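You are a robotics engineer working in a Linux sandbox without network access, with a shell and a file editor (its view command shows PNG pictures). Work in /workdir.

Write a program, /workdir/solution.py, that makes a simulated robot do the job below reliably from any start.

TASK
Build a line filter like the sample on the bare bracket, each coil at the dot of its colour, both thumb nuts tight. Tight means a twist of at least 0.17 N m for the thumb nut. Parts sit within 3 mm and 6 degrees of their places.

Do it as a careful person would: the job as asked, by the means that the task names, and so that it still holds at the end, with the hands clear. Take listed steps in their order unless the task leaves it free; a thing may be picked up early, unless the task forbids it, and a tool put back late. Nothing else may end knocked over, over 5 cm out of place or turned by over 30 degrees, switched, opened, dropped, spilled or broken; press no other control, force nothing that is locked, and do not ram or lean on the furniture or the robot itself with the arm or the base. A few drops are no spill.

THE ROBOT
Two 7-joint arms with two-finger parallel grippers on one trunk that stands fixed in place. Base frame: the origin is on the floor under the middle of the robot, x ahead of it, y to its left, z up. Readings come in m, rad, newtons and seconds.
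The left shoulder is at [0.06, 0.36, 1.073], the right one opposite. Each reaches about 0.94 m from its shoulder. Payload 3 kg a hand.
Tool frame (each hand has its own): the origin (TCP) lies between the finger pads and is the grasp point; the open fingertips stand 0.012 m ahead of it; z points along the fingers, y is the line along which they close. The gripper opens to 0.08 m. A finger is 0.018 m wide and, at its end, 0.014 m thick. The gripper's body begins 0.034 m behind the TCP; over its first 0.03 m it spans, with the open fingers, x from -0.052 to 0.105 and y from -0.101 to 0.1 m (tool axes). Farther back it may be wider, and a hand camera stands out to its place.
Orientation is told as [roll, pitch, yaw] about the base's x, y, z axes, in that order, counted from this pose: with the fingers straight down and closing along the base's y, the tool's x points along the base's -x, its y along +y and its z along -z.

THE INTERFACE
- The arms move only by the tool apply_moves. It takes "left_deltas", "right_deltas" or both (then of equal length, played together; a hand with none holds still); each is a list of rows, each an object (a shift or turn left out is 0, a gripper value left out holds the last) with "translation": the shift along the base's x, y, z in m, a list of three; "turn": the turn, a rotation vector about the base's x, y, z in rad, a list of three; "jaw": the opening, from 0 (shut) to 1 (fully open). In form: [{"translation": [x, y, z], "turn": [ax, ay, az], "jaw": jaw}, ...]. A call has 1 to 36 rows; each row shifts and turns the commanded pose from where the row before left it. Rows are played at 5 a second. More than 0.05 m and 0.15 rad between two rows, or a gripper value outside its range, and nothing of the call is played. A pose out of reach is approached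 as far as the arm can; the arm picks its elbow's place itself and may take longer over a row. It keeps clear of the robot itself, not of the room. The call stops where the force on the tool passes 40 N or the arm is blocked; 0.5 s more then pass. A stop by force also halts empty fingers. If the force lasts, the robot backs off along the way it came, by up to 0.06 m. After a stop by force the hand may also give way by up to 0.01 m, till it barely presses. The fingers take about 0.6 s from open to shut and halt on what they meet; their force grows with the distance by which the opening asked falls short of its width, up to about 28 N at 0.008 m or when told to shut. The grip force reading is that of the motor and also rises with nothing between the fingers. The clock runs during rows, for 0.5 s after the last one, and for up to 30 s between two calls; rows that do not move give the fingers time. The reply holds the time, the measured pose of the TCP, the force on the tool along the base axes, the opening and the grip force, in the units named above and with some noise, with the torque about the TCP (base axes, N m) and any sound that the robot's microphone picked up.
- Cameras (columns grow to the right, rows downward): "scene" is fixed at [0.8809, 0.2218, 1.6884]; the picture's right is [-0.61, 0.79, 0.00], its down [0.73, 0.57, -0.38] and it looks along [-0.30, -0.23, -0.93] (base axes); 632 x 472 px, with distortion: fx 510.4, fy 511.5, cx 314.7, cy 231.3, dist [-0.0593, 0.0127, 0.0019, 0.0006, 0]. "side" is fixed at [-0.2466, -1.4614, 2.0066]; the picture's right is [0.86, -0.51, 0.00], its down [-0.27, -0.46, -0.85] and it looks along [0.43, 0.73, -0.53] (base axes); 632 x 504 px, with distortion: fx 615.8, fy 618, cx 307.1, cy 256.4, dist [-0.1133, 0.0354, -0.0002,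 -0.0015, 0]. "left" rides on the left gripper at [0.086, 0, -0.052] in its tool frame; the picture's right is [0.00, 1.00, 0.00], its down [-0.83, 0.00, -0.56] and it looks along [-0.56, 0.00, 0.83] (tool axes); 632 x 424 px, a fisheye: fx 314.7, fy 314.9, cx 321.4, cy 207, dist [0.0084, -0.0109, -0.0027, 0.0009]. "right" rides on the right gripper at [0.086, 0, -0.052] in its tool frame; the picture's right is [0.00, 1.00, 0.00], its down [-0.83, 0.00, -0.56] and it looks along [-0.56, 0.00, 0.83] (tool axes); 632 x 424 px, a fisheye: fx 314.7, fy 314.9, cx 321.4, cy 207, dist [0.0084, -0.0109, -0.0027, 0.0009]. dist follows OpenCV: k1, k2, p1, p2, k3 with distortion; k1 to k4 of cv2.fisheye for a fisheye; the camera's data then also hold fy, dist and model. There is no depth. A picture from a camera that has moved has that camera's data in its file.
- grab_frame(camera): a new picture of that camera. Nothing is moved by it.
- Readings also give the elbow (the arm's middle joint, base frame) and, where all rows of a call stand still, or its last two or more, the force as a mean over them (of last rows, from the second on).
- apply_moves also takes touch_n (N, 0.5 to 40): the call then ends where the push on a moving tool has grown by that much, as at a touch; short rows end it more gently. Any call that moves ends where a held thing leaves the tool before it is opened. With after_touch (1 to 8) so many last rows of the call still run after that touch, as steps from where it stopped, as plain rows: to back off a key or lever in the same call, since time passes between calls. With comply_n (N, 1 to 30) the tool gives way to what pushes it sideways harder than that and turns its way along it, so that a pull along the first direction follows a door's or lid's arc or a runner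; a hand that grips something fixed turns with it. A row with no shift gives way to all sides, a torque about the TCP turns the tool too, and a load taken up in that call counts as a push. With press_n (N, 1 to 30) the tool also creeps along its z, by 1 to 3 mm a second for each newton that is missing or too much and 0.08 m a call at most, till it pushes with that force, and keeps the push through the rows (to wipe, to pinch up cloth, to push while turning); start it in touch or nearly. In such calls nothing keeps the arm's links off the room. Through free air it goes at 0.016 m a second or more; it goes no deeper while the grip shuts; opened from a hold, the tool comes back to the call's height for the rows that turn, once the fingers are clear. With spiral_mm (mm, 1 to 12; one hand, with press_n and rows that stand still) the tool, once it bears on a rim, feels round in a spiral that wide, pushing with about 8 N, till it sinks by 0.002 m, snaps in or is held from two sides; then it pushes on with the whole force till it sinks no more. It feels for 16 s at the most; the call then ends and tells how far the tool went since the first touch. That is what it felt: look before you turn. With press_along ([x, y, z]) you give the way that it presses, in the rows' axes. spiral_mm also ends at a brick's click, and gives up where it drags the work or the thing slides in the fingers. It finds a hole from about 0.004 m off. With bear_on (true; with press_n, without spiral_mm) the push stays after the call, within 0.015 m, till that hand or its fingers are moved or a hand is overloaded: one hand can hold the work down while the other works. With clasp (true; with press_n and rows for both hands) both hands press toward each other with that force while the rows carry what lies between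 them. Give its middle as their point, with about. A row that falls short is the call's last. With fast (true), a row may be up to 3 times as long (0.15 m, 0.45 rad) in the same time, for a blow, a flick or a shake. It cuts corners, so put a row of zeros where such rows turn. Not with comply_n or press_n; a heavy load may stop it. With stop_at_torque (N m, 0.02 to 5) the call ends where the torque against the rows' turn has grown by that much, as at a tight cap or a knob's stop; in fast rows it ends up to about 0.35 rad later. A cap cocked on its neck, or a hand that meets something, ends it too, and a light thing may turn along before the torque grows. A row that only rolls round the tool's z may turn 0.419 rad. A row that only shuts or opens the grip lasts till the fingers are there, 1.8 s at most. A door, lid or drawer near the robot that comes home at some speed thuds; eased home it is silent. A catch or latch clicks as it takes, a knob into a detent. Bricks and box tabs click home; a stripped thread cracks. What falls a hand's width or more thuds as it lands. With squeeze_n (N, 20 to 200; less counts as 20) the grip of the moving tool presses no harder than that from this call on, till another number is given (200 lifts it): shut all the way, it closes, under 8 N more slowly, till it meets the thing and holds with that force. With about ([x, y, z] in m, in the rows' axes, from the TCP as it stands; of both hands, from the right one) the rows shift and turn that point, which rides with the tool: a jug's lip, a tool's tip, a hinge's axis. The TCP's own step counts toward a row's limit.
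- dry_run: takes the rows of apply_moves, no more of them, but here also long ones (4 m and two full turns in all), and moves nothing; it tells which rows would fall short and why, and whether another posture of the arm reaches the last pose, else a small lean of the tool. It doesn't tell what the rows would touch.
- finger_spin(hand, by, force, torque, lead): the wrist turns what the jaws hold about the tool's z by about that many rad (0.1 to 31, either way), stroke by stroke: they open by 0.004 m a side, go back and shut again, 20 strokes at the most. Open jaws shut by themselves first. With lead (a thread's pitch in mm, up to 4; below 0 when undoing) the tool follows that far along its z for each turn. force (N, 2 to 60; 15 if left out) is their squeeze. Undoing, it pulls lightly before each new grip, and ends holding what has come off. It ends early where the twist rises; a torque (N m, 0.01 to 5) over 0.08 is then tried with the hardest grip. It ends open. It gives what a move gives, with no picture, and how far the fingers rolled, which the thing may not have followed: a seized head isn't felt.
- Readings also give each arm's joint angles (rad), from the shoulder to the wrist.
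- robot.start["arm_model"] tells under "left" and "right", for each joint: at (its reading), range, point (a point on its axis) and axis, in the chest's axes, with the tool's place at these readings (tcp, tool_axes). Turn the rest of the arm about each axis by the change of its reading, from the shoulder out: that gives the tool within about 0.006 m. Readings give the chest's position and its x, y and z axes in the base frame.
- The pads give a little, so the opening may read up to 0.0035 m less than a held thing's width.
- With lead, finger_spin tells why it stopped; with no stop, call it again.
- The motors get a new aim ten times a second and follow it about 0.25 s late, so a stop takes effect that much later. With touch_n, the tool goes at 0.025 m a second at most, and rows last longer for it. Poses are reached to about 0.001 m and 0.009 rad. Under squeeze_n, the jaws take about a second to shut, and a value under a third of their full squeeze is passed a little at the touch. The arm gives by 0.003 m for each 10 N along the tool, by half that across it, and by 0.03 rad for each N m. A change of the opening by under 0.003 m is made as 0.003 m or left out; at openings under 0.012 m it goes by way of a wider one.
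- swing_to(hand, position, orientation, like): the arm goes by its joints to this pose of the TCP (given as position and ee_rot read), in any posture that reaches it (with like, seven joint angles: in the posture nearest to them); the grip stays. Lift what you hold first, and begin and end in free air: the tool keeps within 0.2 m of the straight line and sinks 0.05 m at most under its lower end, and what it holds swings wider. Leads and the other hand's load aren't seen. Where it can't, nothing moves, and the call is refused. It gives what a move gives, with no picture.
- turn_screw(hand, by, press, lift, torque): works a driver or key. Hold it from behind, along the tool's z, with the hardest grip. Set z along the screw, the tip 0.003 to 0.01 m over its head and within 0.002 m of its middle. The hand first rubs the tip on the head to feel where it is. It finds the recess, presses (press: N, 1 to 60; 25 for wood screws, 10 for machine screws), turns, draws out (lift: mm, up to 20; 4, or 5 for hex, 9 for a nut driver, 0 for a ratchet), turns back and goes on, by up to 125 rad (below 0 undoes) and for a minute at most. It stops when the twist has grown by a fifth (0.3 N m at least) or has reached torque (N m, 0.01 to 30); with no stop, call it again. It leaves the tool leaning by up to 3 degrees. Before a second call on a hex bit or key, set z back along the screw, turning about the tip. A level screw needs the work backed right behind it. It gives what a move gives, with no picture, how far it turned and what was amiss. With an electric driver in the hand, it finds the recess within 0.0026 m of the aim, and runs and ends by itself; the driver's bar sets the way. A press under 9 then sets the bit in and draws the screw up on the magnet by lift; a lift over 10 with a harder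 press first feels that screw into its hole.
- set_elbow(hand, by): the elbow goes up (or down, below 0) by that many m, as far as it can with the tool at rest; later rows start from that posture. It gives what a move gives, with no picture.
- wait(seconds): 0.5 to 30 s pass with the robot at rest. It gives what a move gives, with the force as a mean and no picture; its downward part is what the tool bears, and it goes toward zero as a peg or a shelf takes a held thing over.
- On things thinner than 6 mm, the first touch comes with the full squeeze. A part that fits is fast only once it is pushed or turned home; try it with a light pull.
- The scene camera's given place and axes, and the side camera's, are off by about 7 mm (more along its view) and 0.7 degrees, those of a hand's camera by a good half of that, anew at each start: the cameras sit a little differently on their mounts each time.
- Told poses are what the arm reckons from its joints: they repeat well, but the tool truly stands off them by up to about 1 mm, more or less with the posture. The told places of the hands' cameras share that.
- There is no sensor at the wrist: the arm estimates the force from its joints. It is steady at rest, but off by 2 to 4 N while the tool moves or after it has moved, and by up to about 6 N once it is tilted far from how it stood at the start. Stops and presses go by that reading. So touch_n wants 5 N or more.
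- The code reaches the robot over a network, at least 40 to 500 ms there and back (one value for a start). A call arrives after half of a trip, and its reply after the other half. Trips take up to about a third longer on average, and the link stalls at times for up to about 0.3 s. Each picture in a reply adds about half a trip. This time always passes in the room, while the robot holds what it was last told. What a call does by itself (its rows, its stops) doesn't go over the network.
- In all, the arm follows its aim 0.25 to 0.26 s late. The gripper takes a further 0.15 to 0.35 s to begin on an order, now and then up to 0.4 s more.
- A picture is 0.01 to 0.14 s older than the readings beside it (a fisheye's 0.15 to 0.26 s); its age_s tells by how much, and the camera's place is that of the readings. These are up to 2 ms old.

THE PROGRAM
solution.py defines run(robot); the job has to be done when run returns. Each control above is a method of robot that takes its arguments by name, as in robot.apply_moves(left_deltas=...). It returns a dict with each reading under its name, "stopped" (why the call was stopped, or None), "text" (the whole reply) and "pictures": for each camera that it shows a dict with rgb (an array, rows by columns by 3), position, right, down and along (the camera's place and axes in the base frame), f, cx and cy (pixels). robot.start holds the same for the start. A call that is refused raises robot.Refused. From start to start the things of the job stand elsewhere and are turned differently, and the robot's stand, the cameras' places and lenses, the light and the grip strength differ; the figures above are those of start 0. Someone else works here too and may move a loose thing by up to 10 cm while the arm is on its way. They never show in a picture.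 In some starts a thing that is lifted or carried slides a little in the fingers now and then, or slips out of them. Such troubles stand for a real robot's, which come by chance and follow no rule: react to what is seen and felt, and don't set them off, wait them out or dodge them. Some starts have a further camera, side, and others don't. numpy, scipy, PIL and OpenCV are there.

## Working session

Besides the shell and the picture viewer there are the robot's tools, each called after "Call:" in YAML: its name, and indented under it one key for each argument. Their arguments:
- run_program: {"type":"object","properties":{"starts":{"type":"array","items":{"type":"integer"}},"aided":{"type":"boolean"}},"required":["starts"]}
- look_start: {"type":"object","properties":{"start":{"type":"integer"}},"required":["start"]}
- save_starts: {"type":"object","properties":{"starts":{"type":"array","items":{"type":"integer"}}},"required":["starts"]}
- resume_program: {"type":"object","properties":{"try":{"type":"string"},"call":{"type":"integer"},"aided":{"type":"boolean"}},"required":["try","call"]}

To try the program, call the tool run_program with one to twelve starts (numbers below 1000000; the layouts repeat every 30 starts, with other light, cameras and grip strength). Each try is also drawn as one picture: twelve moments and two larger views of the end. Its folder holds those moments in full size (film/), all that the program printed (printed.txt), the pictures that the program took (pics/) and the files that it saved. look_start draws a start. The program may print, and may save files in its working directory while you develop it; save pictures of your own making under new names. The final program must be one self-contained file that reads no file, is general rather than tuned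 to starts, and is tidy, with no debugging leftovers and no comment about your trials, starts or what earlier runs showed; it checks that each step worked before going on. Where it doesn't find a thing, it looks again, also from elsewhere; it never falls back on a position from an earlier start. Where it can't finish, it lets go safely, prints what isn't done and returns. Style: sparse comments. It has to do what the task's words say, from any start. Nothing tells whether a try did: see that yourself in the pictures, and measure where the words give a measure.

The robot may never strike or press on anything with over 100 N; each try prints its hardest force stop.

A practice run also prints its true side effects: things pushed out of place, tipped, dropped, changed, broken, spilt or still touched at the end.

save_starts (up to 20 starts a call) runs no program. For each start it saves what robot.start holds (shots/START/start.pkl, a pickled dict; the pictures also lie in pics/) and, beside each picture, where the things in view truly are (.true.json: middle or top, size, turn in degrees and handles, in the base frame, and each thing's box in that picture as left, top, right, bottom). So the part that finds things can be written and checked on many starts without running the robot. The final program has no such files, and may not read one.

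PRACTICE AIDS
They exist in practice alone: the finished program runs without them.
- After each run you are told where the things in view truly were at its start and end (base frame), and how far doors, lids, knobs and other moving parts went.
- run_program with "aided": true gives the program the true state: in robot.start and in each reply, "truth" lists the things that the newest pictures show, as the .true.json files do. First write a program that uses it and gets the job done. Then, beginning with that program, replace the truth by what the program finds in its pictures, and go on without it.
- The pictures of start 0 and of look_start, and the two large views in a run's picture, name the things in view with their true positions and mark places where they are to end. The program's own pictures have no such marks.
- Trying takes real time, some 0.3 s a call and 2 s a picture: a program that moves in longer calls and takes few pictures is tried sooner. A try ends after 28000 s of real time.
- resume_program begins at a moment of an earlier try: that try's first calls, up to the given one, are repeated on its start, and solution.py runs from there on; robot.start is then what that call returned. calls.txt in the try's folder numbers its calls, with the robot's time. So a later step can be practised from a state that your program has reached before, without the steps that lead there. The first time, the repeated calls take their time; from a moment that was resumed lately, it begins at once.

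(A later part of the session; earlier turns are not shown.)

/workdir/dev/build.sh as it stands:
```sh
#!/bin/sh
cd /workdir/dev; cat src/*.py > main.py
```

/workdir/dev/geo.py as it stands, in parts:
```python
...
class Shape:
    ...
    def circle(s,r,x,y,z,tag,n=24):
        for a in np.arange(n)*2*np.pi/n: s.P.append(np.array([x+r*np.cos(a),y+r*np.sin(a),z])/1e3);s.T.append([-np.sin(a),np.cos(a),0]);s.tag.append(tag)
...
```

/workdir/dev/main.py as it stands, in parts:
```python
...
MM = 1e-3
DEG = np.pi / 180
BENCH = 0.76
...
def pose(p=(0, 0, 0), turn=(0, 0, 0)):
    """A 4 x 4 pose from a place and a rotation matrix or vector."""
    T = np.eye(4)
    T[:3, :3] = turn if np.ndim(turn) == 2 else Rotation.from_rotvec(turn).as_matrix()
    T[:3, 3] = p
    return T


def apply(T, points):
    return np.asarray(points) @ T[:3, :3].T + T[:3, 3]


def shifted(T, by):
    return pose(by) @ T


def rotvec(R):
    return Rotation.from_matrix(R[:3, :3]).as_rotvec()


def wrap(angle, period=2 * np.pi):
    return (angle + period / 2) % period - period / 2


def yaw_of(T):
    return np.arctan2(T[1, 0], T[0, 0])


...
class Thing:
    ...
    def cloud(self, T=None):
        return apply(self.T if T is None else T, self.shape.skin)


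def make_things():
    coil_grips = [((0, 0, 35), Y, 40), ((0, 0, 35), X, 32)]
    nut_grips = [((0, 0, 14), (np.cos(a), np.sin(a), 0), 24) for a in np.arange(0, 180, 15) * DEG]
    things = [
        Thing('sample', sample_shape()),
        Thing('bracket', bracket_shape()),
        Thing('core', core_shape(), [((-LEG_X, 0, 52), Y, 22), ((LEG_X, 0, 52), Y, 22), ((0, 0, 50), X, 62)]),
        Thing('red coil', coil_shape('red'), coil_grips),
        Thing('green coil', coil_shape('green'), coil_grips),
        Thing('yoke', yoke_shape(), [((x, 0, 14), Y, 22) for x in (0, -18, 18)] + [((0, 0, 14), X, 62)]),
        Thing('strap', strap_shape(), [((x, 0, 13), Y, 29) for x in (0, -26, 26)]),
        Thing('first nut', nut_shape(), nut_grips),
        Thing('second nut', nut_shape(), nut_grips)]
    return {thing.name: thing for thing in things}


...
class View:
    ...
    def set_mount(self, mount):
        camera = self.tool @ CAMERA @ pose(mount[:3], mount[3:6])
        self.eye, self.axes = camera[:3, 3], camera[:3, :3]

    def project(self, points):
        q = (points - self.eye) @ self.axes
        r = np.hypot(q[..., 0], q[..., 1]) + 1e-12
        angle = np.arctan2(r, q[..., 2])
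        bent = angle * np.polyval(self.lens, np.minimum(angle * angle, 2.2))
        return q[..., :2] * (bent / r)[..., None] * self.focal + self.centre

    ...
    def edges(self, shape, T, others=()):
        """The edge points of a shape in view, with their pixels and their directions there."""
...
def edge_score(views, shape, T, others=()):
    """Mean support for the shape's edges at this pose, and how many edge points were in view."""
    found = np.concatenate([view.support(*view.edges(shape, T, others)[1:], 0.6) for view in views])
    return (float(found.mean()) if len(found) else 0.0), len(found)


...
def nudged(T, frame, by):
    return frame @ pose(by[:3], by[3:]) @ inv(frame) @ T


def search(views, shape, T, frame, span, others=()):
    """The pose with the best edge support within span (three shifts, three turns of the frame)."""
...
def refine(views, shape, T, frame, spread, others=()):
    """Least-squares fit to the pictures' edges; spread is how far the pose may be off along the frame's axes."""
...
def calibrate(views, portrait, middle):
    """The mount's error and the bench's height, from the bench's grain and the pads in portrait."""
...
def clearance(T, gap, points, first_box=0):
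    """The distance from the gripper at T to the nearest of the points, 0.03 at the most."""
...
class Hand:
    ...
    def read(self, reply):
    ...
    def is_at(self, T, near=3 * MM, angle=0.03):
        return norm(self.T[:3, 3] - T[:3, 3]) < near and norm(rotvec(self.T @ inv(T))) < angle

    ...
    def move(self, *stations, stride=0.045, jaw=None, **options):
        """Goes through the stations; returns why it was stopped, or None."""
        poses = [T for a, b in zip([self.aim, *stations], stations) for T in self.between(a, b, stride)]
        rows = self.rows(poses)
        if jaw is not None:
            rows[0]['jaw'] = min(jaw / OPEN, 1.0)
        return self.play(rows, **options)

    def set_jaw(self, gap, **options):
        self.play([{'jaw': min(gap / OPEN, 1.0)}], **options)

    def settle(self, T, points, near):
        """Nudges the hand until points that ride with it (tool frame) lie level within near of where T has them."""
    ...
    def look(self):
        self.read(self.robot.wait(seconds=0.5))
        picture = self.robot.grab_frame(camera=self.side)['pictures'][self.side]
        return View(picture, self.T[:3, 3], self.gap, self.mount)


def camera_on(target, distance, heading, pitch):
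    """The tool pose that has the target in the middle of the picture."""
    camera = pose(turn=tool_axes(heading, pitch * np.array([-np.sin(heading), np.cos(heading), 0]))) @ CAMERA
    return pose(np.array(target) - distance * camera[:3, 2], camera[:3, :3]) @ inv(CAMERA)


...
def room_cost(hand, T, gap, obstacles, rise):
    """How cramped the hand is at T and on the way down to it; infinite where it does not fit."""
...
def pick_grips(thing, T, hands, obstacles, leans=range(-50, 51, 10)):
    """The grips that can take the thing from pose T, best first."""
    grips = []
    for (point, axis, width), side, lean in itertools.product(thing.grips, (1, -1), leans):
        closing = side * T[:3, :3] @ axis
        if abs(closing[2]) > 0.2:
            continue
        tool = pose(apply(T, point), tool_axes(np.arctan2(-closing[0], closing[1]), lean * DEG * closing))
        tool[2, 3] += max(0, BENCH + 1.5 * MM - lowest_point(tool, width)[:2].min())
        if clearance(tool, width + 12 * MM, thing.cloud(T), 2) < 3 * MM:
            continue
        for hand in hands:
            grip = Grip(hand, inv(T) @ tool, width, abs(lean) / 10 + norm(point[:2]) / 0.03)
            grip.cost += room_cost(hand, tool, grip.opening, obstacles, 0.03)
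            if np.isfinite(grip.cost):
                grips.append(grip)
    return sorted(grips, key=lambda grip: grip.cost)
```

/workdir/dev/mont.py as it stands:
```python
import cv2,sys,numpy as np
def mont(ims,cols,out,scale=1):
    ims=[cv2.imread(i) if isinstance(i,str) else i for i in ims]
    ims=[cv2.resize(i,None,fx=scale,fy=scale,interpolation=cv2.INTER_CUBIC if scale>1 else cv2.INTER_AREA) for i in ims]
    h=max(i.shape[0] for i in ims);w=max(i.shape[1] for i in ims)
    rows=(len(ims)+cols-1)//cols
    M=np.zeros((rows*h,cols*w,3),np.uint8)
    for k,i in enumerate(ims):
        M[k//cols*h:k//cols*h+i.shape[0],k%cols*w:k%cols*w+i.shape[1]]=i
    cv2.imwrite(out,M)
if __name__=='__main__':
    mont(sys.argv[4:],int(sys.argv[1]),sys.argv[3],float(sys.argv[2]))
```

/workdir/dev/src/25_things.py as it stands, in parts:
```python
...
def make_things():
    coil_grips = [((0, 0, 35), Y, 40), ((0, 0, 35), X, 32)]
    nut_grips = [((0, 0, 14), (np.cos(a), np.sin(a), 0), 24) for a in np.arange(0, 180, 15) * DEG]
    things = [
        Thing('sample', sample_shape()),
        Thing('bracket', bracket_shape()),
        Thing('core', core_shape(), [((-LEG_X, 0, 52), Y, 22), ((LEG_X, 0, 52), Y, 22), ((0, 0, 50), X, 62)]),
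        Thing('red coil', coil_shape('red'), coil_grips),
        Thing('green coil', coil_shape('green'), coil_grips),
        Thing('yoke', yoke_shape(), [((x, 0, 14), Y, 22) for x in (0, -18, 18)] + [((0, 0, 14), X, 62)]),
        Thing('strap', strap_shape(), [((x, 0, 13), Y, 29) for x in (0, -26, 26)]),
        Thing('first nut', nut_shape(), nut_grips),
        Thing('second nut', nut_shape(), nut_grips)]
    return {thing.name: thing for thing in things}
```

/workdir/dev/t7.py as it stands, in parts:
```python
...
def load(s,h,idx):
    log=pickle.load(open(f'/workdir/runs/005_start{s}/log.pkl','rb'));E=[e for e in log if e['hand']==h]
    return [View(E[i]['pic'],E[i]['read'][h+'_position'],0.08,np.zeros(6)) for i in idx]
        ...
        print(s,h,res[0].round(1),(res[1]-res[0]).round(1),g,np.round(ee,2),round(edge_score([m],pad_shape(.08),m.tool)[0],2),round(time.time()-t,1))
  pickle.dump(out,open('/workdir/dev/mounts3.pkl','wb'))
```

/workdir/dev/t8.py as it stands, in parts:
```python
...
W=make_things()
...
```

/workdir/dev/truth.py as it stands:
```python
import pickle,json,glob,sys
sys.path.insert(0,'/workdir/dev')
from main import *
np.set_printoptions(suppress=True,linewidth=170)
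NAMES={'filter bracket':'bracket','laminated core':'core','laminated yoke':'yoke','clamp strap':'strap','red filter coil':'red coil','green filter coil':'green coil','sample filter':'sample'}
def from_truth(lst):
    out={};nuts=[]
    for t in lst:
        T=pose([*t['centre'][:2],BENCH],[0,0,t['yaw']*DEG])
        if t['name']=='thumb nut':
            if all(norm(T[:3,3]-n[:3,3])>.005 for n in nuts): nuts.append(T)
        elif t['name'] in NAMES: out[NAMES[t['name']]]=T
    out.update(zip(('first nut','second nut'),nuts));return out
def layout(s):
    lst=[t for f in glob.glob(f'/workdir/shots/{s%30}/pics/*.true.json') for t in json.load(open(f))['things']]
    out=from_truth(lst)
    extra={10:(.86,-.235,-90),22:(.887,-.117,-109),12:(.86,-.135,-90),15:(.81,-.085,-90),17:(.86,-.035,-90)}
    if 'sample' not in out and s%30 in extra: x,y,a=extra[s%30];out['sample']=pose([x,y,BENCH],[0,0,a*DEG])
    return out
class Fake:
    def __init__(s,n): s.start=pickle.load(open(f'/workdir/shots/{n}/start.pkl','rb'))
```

View /workdir/start0/pics/000_scene.png

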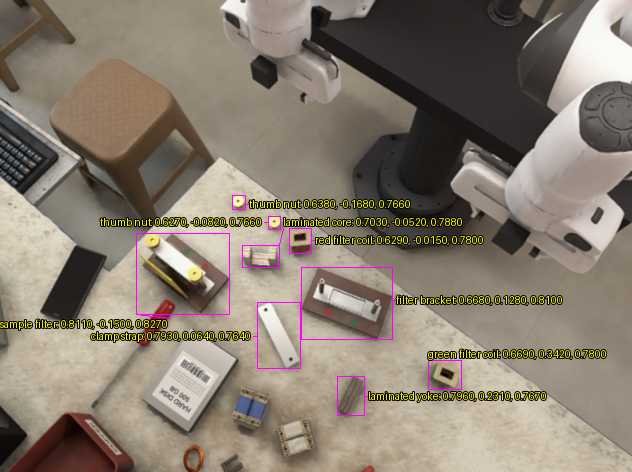

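```bash
cd /workdir/dev; ls ../runs/005_start0 ../runs/005_start0/pics | head -60; cat show.py; cat base.py; cat ../solution.py
```

```text
../runs/005_start0:
calls.txt
film
film.png
log.pkl
pics
printed.txt
solution.py

../runs/005_start0/pics:
000_left.json
000_left.png
000_right.json
000_right.png
000_scene.json
000_scene.png
000_side.json
000_side.png
002_left.json
002_left.png
003_right.json
003_right.png
006_left.json
006_left.png
007_right.json
007_right.png
009_left.json
009_left.png
010_right.json
010_right.png
013_left.json
013_left.png
014_right.json
014_right.png
016_left.json
016_left.png
017_right.json
017_right.png
020_left.json
020_left.png
021_right.json
021_right.png
023_left.json
023_left.png
024_right.json
024_right.png
027_left.json
027_left.png
028_right.json
028_right.png
import pickle,sys,cv2,numpy as np
sys.path.insert(0,'/workdir/dev')
from mont import mont
log=pickle.load(open(sys.argv[1],'rb'))
idx=eval(sys.argv[2]); cols=int(sys.argv[3]); sc=float(sys.argv[4])
crop=eval(sys.argv[5]) if len(sys.argv)>5 else None
ims=[]
for i in idx:
    im=np.ascontiguousarray(log[i]['pic']['rgb'][::-1,::-1,::-1])
    if crop: im=np.ascontiguousarray(im[crop[1]:crop[3],crop[0]:crop[2]])
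    cv2.putText(im,f"{i} {log[i]['tag']}",(3,12),0,0.4,(255,0,255),1); ims.append(im)
mont(ims,cols,'/workdir/dev/v.png',sc)
import numpy as np, pickle, time, os
from scipy.spatial.transform import Rotation as Rot
R0=np.diag([-1.,1,-1])
CAM=np.array([0.086,0,-0.052])
class Arm:
    def __init__(s,robot,name,log):
        s.r=robot;s.n=name;s.read(robot.start);s.log=log
    def read(s,d):
        s.d=d
        s.p=np.array(d[s.n+'_position']);s.R=Rot.from_euler('xyz',d[s.n+'_ee_rot']).as_matrix()@R0
    def rows(s,p,R,jaw=None,step=0.04):
        dp=np.array(p)-s.p; rv=Rot.from_matrix(R@s.R.T).as_rotvec()
        n=int(max(np.linalg.norm(dp)/step,np.linalg.norm(rv)/0.14))+1
        row={'translation':list(dp/n),'turn':list(rv/n)}
        if jaw is not None: row['jaw']=jaw
        return [row]*n
    def call(s,rows,**k):
        d=s.r.apply_moves(**{s.n+'_deltas':rows},**k)
        s.read(d);return d
    def go(s,p,R=None,jaw=None,step=0.04,quiet=True,**k):
        if R is None: R=s.R
        d=s.call(s.rows(p,R,jaw,step),**k)
        if not quiet or d['stopped'] or np.linalg.norm(s.p-p)>0.003:
            print('go',d['time_s'],np.round((s.p-p)*1000,1),np.round(Rot.from_matrix(R@s.R.T).as_rotvec()*1000,1),d[s.n+'_ft_force'],d['stopped'])
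        return d
    def snap(s,tag):
        w=s.r.wait(seconds=0.5); s.read(w)
        g=s.r.grab_frame(camera=s.n)
        s.log.append(dict(tag=tag,hand=s.n,read=w,pic=g['pictures'][s.n],truth=g.get('truth'),text=g['text']))
def ori(yaw,pitch=0,roll=0):
    return Rot.from_euler('xyz',[roll,pitch,yaw]).as_matrix()@R0
def aim(target,dist,yaw,pitch):
    R=ori(yaw,pitch); al=R@np.array([-0.563,0,0.8265])
    return np.array(target)-dist*al-R@CAM,R
import sys; sys.path.insert(0,'/workdir/dev')
from base import *
np.set_printoptions(suppress=True,linewidth=170)
def run(robot):
    L=Arm(robot,'left',[])
    tgt=np.array([0.66,0.40,0.90]);Rt=ori(0.3)
    L.go(tgt,Rt)
    def rep(tag): print(tag,np.round((L.p-tgt)*1e3,1),np.round(Rot.from_matrix(L.R@Rt.T).as_rotvec()*1e3,0),L.d['left_ft_force'])
    rep('start')
    for d in([0,0,.01],[0,0,.01],[.01,0,0],[-.01,0,0],[0,.01,0],[0,-.01,0],[0,.003,0],[0,-.003,0]):
        d=np.array(d);L.call([{'translation':list(d)},{},{},{'translation':list(-d)},{}]);rep(d)
    for k in range(4):
        L.call([{'translation':[0,0,-.004]}]);tgt[2]-=.004;rep('down')
    for k in range(5):
        L.call([{'translation':list(tgt-L.p),'turn':list(Rot.from_matrix(Rt@L.R.T).as_rotvec())},{}]);rep('corr')
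    L.call([{'jaw':0}]);print(L.d['left_finger_gap'],L.d['left_gripper_force'],L.d['time_s'])
    L.go([0.66,0.43,0.785],Rt);L.read(robot.wait(seconds=0.5));print(L.p,L.d['left_ft_force'],L.d['time_s'])
    d=L.call([{'translation':[0,0,-.002]}]*10,touch_n=6);print(L.p,d['left_ft_force'],d['stopped'],d['time_s'])
    for k in range(5):
        d=L.call([{'translation':[0,0,.001]},{},{}]);print(L.p,d['left_ft_force'])
    L.go([0.66,0.43,0.778],Rt)
    d=L.call([{}]*8,press_n=6);print(L.p,d['left_ft_force'],d['stopped'],d['time_s'],[k for k in d if k not in robot.start]);print(d['text'][:200])
    for k in range(3):
        d=L.call([{'translation':[0,0,.001]},{},{}]);print(L.p,d['left_ft_force'])
    L.go([0.66,0.43,0.9],Rt)
```

```bash
cd /workdir/dev; python3 show.py ../runs/005_start0/log.pkl "[0,1,6,7]" 2 1.0
```

```text
(no output)
```

View /workdir/dev/v.png

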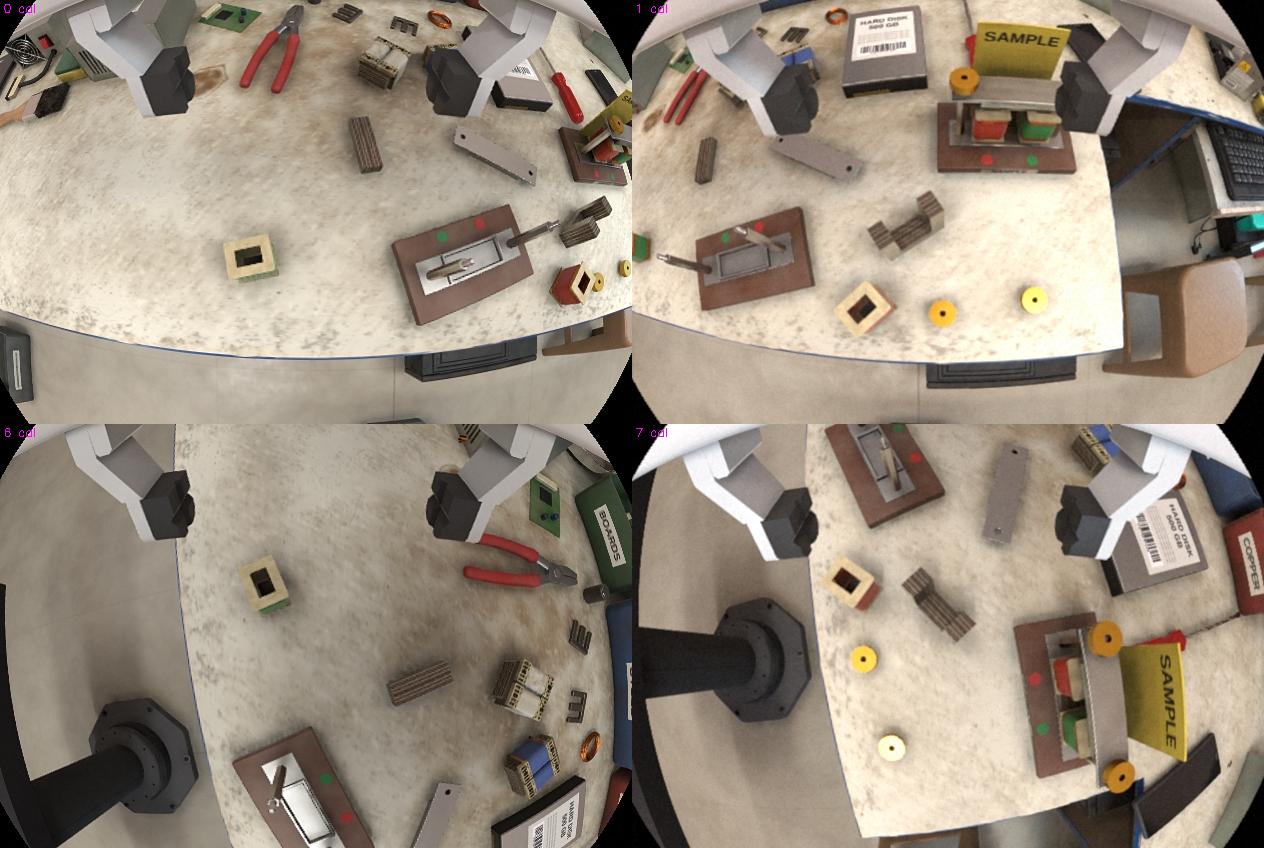

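```bash
cd /workdir/dev; sh build.sh; cat > draw.py <<'E'
from truth import *
def overlay(view,items,scale=4,pad=25,size=None,plain=False):
    """items: (shape,T[,others]); crop about the first"""
    allp=[view.edges(*it)[1] for it in items]
    c=view.project(apply(items[0][1],items[0][0].skin))
    lo=c.min(0)-pad;hi=c.max(0)+pad
    if size is not None: m=(lo+hi)/2;lo=m-size/2;hi=m+size/2
    lo=np.floor(lo);w,h=(hi-lo).astype(int)
    M=np.array([[scale,0,-lo[0]*scale+(scale-1)/2],[0,scale,-lo[1]*scale+(scale-1)/2]],float)
    im=cv2.warpAffine(np.ascontiguousarray(view.rgb[...,::-1]),M,(int(w*scale),int(h*scale)),flags=cv2.INTER_CUBIC)
    if not plain:
      for k,p in enumerate(allp):
        for q in p:
            u=(q-lo)*scale+(scale-1)/2
            cv2.circle(im,(int(u[0]*16),int(u[1]*16)),14,[(255,0,255),(255,255,0),(0,255,0),(0,0,255)][k%4],-1,cv2.LINE_AA,4)
    return np.ascontiguousarray(im[::-1,::-1])
E
cat > t9.py <<'E'
from draw import *
from t7 import load
import time
from mont import mont
M=pickle.load(open('mounts3.pkl','rb'));W=make_things();rng=np.random.default_rng(0)
ims=[]
for s in (0,2,7):
  L=layout(s)
  for h in('left','right'):
    V=load(s,h,(0,1,3,7));m,b=M[s,h]
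    for v in V:v.set_mount(m)
    for n,T0 in L.items():
        T=T0.copy();T[2,3]=b;sh=W[n].shape
        if edge_score(V,sh,T)[1]<40 or abs(T[1,3]-(.29 if h=='left' else -.08))>.22: continue
        t=time.time()
        T1=nudged(T,T,np.r_[rng.uniform(-.005,.005,2),0,0,0,rng.uniform(-.1,.1)*('nut' not in n)])
        T1=search(V,sh,T1,T1,[.008,.008,0,0,0,.15*('nut' not in n)])
        T1=refine(V,sh,T1,T1,[.002,.002,.0001,1e-4,1e-4,.03])
        t=time.time()-t
        per=[refine([v],sh,T1,T1,[.002,.002,.0001,1e-4,1e-4,.03]) for v in V if edge_score([v],sh,T1)[1]>30]
        sp=np.array([np.r_[(p-T1)[:2,3]*1e3,wrap(yaw_of(p)-yaw_of(T1))/DEG] for p in per])
        print(s,h[0],n.ljust(11),((T1-T)[:2,3]*1e3).round(1),round(wrap(yaw_of(T1)-yaw_of(T))/DEG,1),np.round(edge_score(V,sh,T1),2),'spread',sp.std(0).round(2),round(t,1))
E
python3 t9.py
```

```text
0 l bracket     [-0.1 -2.1] -0.1 [   0.69 1575.  ] spread [0.41 0.23 0.08] 0.7
0 l yoke        [ 0.5 -0.7] 0.3 [  0.66 588.  ] spread [0.26 0.19 0.21] 0.1
0 l green coil  [ 0.3 -0.8] 0.4 [  0.76 580.  ] spread [0.22 0.1  0.2 ] 0.1
0 r bracket     [0.5 0.9] -0.0 [   0.67 1308.  ] spread [0.09 0.12 0.13] 0.4
0 r core        [0.3 1. ] -0.3 [   0.62 1207.  ] spread [0.26 0.2  0.3 ] 0.2
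0 r strap       [0.3 0.5] -0.2 [  0.43 550.  ] spread [0.16 0.28 0.12] 0.1
0 r red coil    [0.4 0.8] 0.4 [  0.78 580.  ] spread [0.17 0.2  0.26] 0.1
0 r sample      [ 0.7 -0.1] -0.3 [   0.63 1665.  ] spread [0.37 0.27 0.1 ] 0.6
0 r first nut   [0.5 0.2] -0.1 [  0.83 283.  ] spread [0.2  0.18 0.01] 0.1
0 r second nut  [0.  0.8] -0.0 [  0.72 305.  ] spread [0.2 0.1 0. ] 0.1
2 l bracket     [ 0.1 -0.9] -0.2 [   0.63 1718.  ] spread [0.29 0.27 0.02] 0.5
2 l core        [-0.1 -0.1] 0.3 [   0.59 1087.  ] spread [0.27 0.13 0.18] 0.2
2 l strap       [-0.4 -0.6] 0.0 [  0.58 584.  ] spread [0.11 0.1  0.2 ] 0.1
2 l green coil  [-0.3  0.4] 0.4 [  0.76 608.  ] spread [0.22 0.18 0.26] 0.1
2 r yoke        [-0.1  0.4] -0.3 [  0.75 555.  ] spread [0.22 0.37 0.08] 0.2
2 r strap       [-0.4  0.5] 0.3 [  0.49 488.  ] spread [0.04 0.7  0.3 ] 0.1
2 r red coil    [-0.5  0.5] -0.1 [  0.75 608.  ] spread [0.24 0.31 0.23] 0.1
2 r sample      [0.6 0.3] -0.0 [   0.68 1683.  ] spread [0.15 0.16 0.23] 0.5
2 r first nut   [-0.1  0.1] -0.0 [  0.85 302.  ] spread [0.16 0.21 0.  ] 0.0
2 r second nut  [0.2 0.9] -0.0 [  0.82 228.  ] spread [0.25 0.19 0.  ] 0.0
7 l core        [0.1 0.2] -0.2 [   0.6 1194. ] spread [0.17 0.16 0.14] 0.3
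7 l green coil  [ 0.3 -0.1] -0.5 [  0.73 562.  ] spread [0.2  0.16 0.13] 0.1
7 r bracket     [0.2 0.7] -0.0 [   0.65 1678.  ] spread [0.19 0.6  0.19] 0.5
7 r yoke        [-0.   0.4] 0.3 [  0.7 572. ] spread [0.1  0.22 0.16] 0.1
7 r strap       [0.1 0. ] -0.1 [  0.57 596.  ] spread [0.2  0.31 0.22] 0.1
7 r red coil    [0.3 0.3] -0.1 [  0.74 565.  ] spread [0.08 0.13 0.24] 0.1
7 r sample      [0.4 0. ] 0.2 [   0.64 1562.  ] spread [0.25 0.38 0.28] 0.4
7 r first nut   [ 0.6 -0.1] 0.0 [  0.78 302.  ] spread [0.1  0.11 0.  ] 0.0
7 r second nut  [0.2 0.3] 0.0 [  0.86 300.  ] spread [0.08 0.17 0.  ] 0.0
```

```bash
cd /workdir/dev; cat > t10.py <<'E'
from truth import *
r=Fake(0);H=[Hand(r,'left'),Hand(r,'right')]
print([h.shoulder for h in H])
for s in range(30):
    L=layout(s);H=[Hand(Fake(s),k) for k in('left','right')]
    out=[]
    for n,T in L.items():
        if n=='sample':continue
        rr=[norm((T[:3,3]-h.shoulder)[:2]) for h in H];k=int(np.argmin(rr))
        d=T[:3,3]-H[k].shoulder;rel=wrap(yaw_of(T)-np.arctan2(d[1],d[0]),np.pi)/DEG
        if rr[k]>0.785: out.append(f'{n}({T[0,3]:.3f},{T[1,3]:.3f}) r{H[k].side[0]}={rr[k]:.3f} rel{rel:.0f}')
    B=L['bracket'];print(s,'B',[round(norm((B[:3,3]-h.shoulder)[:2]),2) for h in H],round(yaw_of(B)/DEG),'|',*out)
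E
python3 t10.py
```

```text
[array([0.0601, 0.3599, 1.073 ]), array([ 0.0601, -0.3601,  1.073 ])]
0 B [np.float64(0.65), np.float64(0.78)] 106 | strap(0.793,0.064) rl=0.790 rel88
1 B [np.float64(0.56), np.float64(0.8)] -103 |
2 B [np.float64(0.59), np.float64(0.77)] -178 |
3 B [np.float64(0.62), np.float64(0.85)] -89 |
4 B [np.float64(0.65), np.float64(0.79)] 20 | core(0.804,0.094) rl=0.790 rel-51 yoke(0.780,-0.005) rr=0.803 rel83
5 B [np.float64(0.56), np.float64(0.82)] -93 |
6 B [np.float64(0.65), np.float64(0.8)] -89 | yoke(0.806,-0.003) rr=0.827 rel-87
7 B [np.float64(0.69), np.float64(0.74)] -97 | strap(0.807,0.054) rl=0.807 rel-74
8 B [np.float64(0.69), np.float64(0.83)] -73 | strap(0.828,0.107) rl=0.809 rel-61 green coil(0.860,0.371) rl=0.800 rel61
9 B [np.float64(0.65), np.float64(0.69)] 79 |
10 B [np.float64(0.8), np.float64(0.8)] -83 | bracket(0.773,0.008) rl=0.795 rel-57 green coil(0.834,0.199) rl=0.791 rel44 second nut(0.879,-0.100) rr=0.859 rel-81
11 B [np.float64(0.64), np.float64(0.81)] -92 | first nut(0.794,0.057) rl=0.794 rel-74
12 B [np.float64(0.7), np.float64(0.81)] -87 | yoke(0.826,0.046) rl=0.828 rel-79 strap(0.837,0.166) rl=0.801 rel-90
13 B [np.float64(0.68), np.float64(0.87)] 68 | core(0.884,0.120) rl=0.858 rel-73 strap(0.865,0.233) rl=0.815 rel-66
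14 B [np.float64(0.61), np.float64(0.82)] -100 |
15 B [np.float64(0.63), np.float64(0.84)] -77 |
16 B [np.float64(0.68), np.float64(0.78)] 98 | core(0.798,-0.013) rr=0.816 rel48 strap(0.813,0.128) rl=0.788 rel-62
17 B [np.float64(0.67), np.float64(0.88)] -84 | strap(0.864,0.187) rl=0.822 rel87
18 B [np.float64(0.62), np.float64(0.71)] -82 |
19 B [np.float64(0.64), np.float64(0.79)] -96 | yoke(0.796,-0.052) rr=0.798 rel-36 strap(0.796,0.052) rl=0.798 rel53
20 B [np.float64(0.69), np.float64(0.76)] -85 | strap(0.791,-0.011) rr=0.810 rel41
21 B [np.float64(0.66), np.float64(0.71)] -92 | core(0.799,-0.022) rr=0.813 rel40
22 B [np.float64(0.76), np.float64(0.8)] 95 | strap(0.884,0.028) rl=0.888 rel29
23 B [np.float64(0.68), np.float64(0.82)] -84 | strap(0.833,0.066) rl=0.827 rel-70 second nut(0.779,-0.041) rr=0.786 rel-51
24 B [np.float64(0.65), np.float64(0.74)] -84 | yoke(0.787,0.010) rl=0.807 rel-15 green coil(0.822,0.091) rl=0.808 rel-58
25 B [np.float64(0.71), np.float64(0.82)] 81 | yoke(0.829,0.187) rl=0.788 rel84 strap(0.856,0.062) rl=0.850 rel-63
26 B [np.float64(0.62), np.float64(0.81)] -93 |
27 B [np.float64(0.66), np.float64(0.78)] -3 | yoke(0.840,-0.006) rr=0.856 rel66
28 B [np.float64(0.59), np.float64(0.76)] -87 |
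29 B [np.float64(0.63), np.float64(0.67)] -88 |
```

```bash
cd /workdir/dev; python3 - <<'E'
import re
p='src/50_plan.py';s=open(p).read()
s=s.replace("if clearance(tool, width + 12 * MM, thing.cloud(T), 2) < 3 * MM:","if clearance(tool, width + 12 * MM, thing.cloud(T), 6) < 3 * MM:")
open(p,'w').write(s)
p='src/25_things.py';s=open(p).read()
s=s.replace("nut_grips = [((0, 0, 14),","nut_grips = [((0, 0, 16),")
open(p,'w').write(s)
E
sh build.sh
cat > lab.py <<'E'
"""dev harness for physical experiments"""
import sys,pickle,copy,os; sys.path.insert(0,'/workdir/dev')
from truth import *
import main
LOG=[]
def fmt(T,F=None):
    if F is not None: T=inv(F)@T
    return f"{(T[:3,3]*1e3).round(2)} {(rotvec(T)/DEG).round(2)}"
def snap(h,tag,**k):
    v=h.look();c=copy.copy(v);c.fields={};LOG.append(dict(tag=tag,hand=h.side,view=c,**k));return v
def save(**k): pickle.dump(dict(log=LOG,**k),open('log.pkl','wb'))
def calib(h,c):
    V=[]
    for yaw,pitch,dist,x in((0,.3,.32,.72),(0,-.3,.36,.72),(-1.4,.55,.30,.70),(1.4,.55,.30,.70)):
        h.move(camera_on([x,c,BENCH],dist,yaw,pitch));V.append(snap(h,'cal'))
    m=copy.copy(V[0]);m.fields={};m.rgb=np.median([v.rgb for v in V],0).astype(np.uint8)
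    h.mount,h.bench,g=calibrate(V,m,[.70,c]);print(h.side,'mount',(h.mount*1e3).round(1),round(h.bench,4),g)
    for e in LOG:
        if e['hand']==h.side:e['view'].set_mount(h.mount)
    return V
def at_z(T,z): T=T.copy();T[2,3]=z;return T
def travel(h,T,z=0.975,jaw=None):
    s=h.move(at_z(h.aim,max(z,h.aim[2,3])),at_z(T,z),T,jaw=jaw)
    if s or not h.is_at(T): print('travel',s,fmt(h.T,T))
def others(W,*skip): return [(o.shape,o.T) for o in W.values() if o.T is not None and o not in skip]
def fit_flat(V,W,th,span=.006,turn=.08,dz=.0001,oth=None):
    oth=others(W,th) if oth is None else oth
    T=search(V,th.shape,th.T,th.T,[span,span,0,0,0,turn*('nut' not in th.name)],oth)
    T=refine(V,th.shape,T,T,[.002,.002,dz,1e-4,1e-4,.03],oth)
    return T,edge_score(V,th.shape,T,oth)
def fit_held(v,th,rel,wide=False):
    T=v.tool@rel
    if wide: T=search([v],th.shape,T,v.tool,[.003,.001,.003,0,.1,0])
    T=refine([v],th.shape,T,v.tool,[.001,.0005,.001,.01,.03,.01])
    return inv(v.tool)@T,edge_score([v],th.shape,T)
PL={'core':(0,0,16),'red coil':(-24,0,30),'green coil':(24,0,30),'yoke':(0,0,72),'strap':(0,0,80),'first nut':(-51.5,0,89),'second nut':(51.5,0,89)}
def choose(W,th,H):
    obs=np.vstack([o.cloud() for o in W.values() if o is not th and o.T is not None]);best=(np.inf,None,None);n=th.name
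    for g in pick_grips(th,th.T,H,obs):
        if g.cost>best[0]: break
        for a in (np.arange(12)*np.pi/6 if 'nut' in n else (0,np.pi)):
            P=pose(np.array(PL[n])*MM,[0,0,a]);Q=W['bracket'].T@P
            c=g.cost+room_cost(g.hand,Q@g.tool,g.width+.006,obs if n=='core' or 'coil' in n else obs[(obs[:,2]>Q[2,3]+.003)&(norm(obs[:,:2]-Q[:2,3],axis=1)>.01)],.04)
            if c<best[0]: best=(c,g,P)
    return best
def pick(W,th,g):
    h=g.hand;th.T[2,3]=h.bench
    travel(h,shifted(th.T@g.tool,.05*Z),jaw=.08)
    v=snap(h,'pre '+th.name,T=th.T);T,sc=fit_flat([v],W,th);print(' pre',fmt(T,th.T),np.round(sc,2));th.T=T
    G=th.T@g.tool
    s=h.move(shifted(G,.02*Z),jaw=g.opening);s=h.move(G,stride=.005,touch_n=8)
    v=snap(h,'open '+th.name,T=th.T);T,sc=fit_flat([v],W,th,.002,.03,.001);print(' open',s,fmt(T,th.T),np.round(sc,2),'tool',fmt(h.T,G))
    rel=inv(v.tool)@T
    h.set_jaw(0)
    v=snap(h,'shut '+th.name,rel=rel);r2,sc=fit_held(v,th,rel,True);print(' shut gap',h.gap,'rel',fmt(r2@g.tool),np.round(sc,2))
    h.move(shifted(h.aim,.06*Z),stride=.02)
    v=snap(h,'up '+th.name,rel=r2);r3,sc=fit_held(v,th,r2,True);print(' up gap',h.gap,'rel',fmt(r3@g.tool),np.round(sc,2),'F',h.force)
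    th.T=None
    return r3
E
cat > ../solution.py <<'E'
import sys; sys.path.insert(0,'/workdir/dev')
from lab import *
def run(robot):
    H=[Hand(robot,'left'),Hand(robot,'right')];W=make_things();L=from_truth(robot.start['truth'])
    for n in L: W[n].T=L[n]
    try:
        H[1].move(H[1].rest);h=H[0];V=calib(h,.22)
        for th in W.values():
            if th.T is not None:
                th.T[2,3]=h.bench;T,sc=fit_flat(V,W,th)
                if sc[1]>200: th.T=T
        B=W['bracket']
        for n,entry in(('core',20),('red coil',72),('green coil',72),('yoke',72),('strap',99)):
            th=W[n];c,g,P=choose(W,th,[h]);print(n,c,g and fmt(g.tool))
            if g is None: break
            rel=pick(W,th,g)
            lift=(entry*MM-P[2,3]+.012)*Z
            travel(h,shifted(B.T@P@inv(rel),lift))
            for k in range(2):
                v=snap(h,'hover '+n,rel=rel,B=B.T);rel,sc=fit_held(v,th,rel,k==0)
                oth=others(W,B)+[(th.shape,v.tool@rel)]
                T,sb=fit_flat([v],W,B,.003,.02,.001,oth);print(' hover rel',fmt(rel@g.tool),np.round(sc,2),'B',fmt(T,B.T),np.round(sb,2))
                D=T@inv(B.T);B.T=T
                for m in PL:
                    if m==n: break
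                    W[m].T=D@W[m].T
                goal=B.T@P
                if n!='core' and n!='strap':
                    C=W['core'];T,sc=fit_flat([v],W,C,.001,.02,.0002,others(W,C)+[(th.shape,v.tool@rel)]);print('  core',fmt(T,B.T),np.round(sc,2));C.T=T
                    goal=C.T@pose([0,0,-.016])@P
                G=goal@inv(rel);lift=(entry*MM-P[2,3]+.004)*Z
                h.move(shifted(G,lift));pts=apply(rel,[[x,0,0] for x in((-.05,.05) if n=='strap' else(-.015,.015))])
                h.settle(shifted(G,lift),pts,.00025);print('  settled',fmt(h.T@rel,goal))
            s=h.move(shifted(G,-.002*Z),stride=.002,touch_n=6);print(' down',s and s[:20],fmt(h.T@rel,goal),h.force)
            v=snap(h,'down '+n,rel=rel,B=B.T);r2,sc=fit_held(v,th,rel);print(' rel',fmt(r2@g.tool),np.round(sc,2),h.force)
            if (h.T@rel)[2,3]-goal[2,3]>.004:
                r=robot.apply_moves(left_deltas=[{}]*5,press_n=10,spiral_mm=3);h.read(r);print(r['text'][:300]);print(' spiral',fmt(h.T@rel,goal),h.force)
                v=snap(h,'spiral '+n,rel=rel,B=B.T)
                if (h.T@rel)[2,3]-goal[2,3]>.004:
                    s=h.move(at_z(h.T,G[2,3]-.002),stride=.002,touch_n=8);print(' down',s and s[:20],fmt(h.T@rel,goal),h.force)
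                if (h.T@rel)[2,3]-goal[2,3]>.004: break
            h.set_jaw(g.width+.008);h.move(shifted(h.T,.05*Z),stride=.02);h.set_jaw(.08)
            th.T=goal;v=snap(h,'after '+n,T=goal,B=B.T);T,sc=fit_flat([v],W,th,.003,.03,.001);print(' after',fmt(T,B.T),np.round(sc,2));th.T=T
    finally: save(W={n:t.T for n,t in W.items()},mount=h.mount,bench=h.bench)
E
python3 t8.py 2>&1 | head -32
```

```text
0 L00:2.4 R10:2.2 L10:1.9 L00:0.0 L00:3.9 L00:0.0 L00:0.4  4.7
1 L00:2.4 L10:2.4 L10:2.3 L00:1.0 L00:1.1 L00:0.0 L00:0.0  6.4
2 L00:2.4 R10:1.9 L10:1.9 L00:0.5 L00:2.0 L00:0.0 L00:0.0  6.5
3 L00:2.4 L10:1.9 L10:3.4 L00:0.0 L00:1.1 L00:0.0 L00:0.0  5.0
4 L00:2.4 L10:1.9 L10:1.9 L00:1.4 L00:1.1 R00:0.0 L00:0.6  5.6
5 L00:2.4 L10:1.9 L10:2.4 L20:4.1 L00:1.2 L00:0.0 R00:0.0  7.7
6 L00:2.4 L10:1.9 L20:3.6 L10:2.2 NOPICK  L00:0.0 R00:0.0  4.2
7 L00:2.4 stager0 L20:3.6 R00:0.0 L10:5.1 R00:0.1 L00:0.0  5.5
8 L00:2.4 L10:2.3 L20:3.6 L10:2.2 NOPICK  L00:0.0 L00:0.1  4.7
9 L00:2.4 stager0 L10:2.3 stager0 L00:1.1 R00:0.0 L00:0.0  6.0
10 L00:2.6 R20:4.0 L20:3.6 R00:1.1 L00:1.7 stager0 NOPICK   2.6
11 L00:2.4 L10:1.9 stagel0 L20:4.1 L00:1.1 L00:2.2 L00:0.0  6.1
12 L00:2.4 L10:2.4 L20:3.6 stagel3 NOPICK  stager0 R00:0.3  3.7
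13 NOPICK  L10:2.1 L10:1.9 R20:3.7 L10:5.2 L00:0.0 L00:0.9  4.2
14 L00:2.5 L20:4.5 L10:2.3 L00:0.6 L00:1.1 L00:0.0 L00:0.0  7.4
15 L00:2.4 L10:1.9 L20:3.6 L00:0.0 L00:3.0 L00:0.0 L00:0.0  5.5
16 stager4 R10:2.8 L10:1.9 R00:0.0 L00:2.9 L00:0.0 stager0  5.2
17 L00:2.4 L10:1.9 stagel0 L00:0.2 NOPICK  L00:0.0 L00:0.0  4.8
18 L00:2.9 L10:1.9 stagel0 R00:0.4 L00:1.5 R00:0.0 L00:0.0  5.9
19 L00:2.4 L10:2.8 stagel0 R10:2.5 L00:2.4 L00:0.7 L00:0.0  4.8
20 L00:2.4 L10:2.0 stagel0 R00:0.1 NOPICK  L00:0.0 R00:0.0  4.5
21 R00:3.0 L10:1.9 L20:3.6 stager3 L00:1.1 R00:0.0 R00:0.3  5.1
22 L00:2.4 stager1 L10:1.9 R00:0.7 NOPICK  R00:0.0 stager0  3.8
23 L00:2.4 L10:2.3 stagel0 stager0 L40:8.8 L00:0.0 R00:1.0  3.8
24 L00:2.4 R20:3.6 L20:3.7 L10:1.7 L00:1.1 R00:0.0 R00:0.0  4.0
25 L00:2.4 L10:3.7 L10:1.9 L00:0.6 NOPICK  R00:0.2 stager0  3.9
26 L00:2.4 L10:2.2 L10:2.7 L00:0.6 R20:4.8 L00:0.0 stagel2  5.5
27 L00:2.4 L10:1.9 L10:1.9 NOPICK  L00:1.1 R00:0.0 stager0  4.5
28 L00:2.4 L20:5.0 L20:3.6 L00:0.6 L20:4.8 L00:0.0 L00:0.0  6.5
29 R00:2.4 R20:3.6 L20:3.6 R00:0.0 L00:1.2 R00:0.0 R00:0.0 nosample 2.8
```

```bash
cd /workdir/dev; sed -i 's/coil_grips = .*/coil_grips = [((0, 0, 40), Y, 40), ((0, 0, 40), X, 32)]/; s/((-LEG_X, 0, 52), Y, 22), ((LEG_X, 0, 52), Y, 22)/((-22.5, 0, 53), Y, 22), ((22.5, 0, 53), Y, 22)/' src/25_things.py; sh build.sh; python3 t8.py 2>&1 | head -6
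```

```text
0 L00:2.1 R00:1.3 L00:1.3 L00:0.0 L00:3.9 L00:0.0 L00:0.4  4.5
1 L00:2.1 L00:1.9 L00:1.3 L00:1.0 L00:1.1 L00:0.0 L00:0.0  5.9
2 L00:2.1 L00:1.3 L00:1.3 L00:0.5 L00:2.0 L00:0.0 L00:0.0  6.0
3 L00:2.1 L00:1.3 L00:1.8 L00:0.0 L00:1.1 L00:0.0 L00:0.0  4.8
4 L00:2.2 L00:1.3 L00:1.3 L00:1.4 L00:1.1 R00:0.0 L00:0.6  5.2
5 L00:2.1 L00:1.3 L00:1.3 L20:4.1 L00:1.2 L00:0.0 R00:0.0  6.4
```

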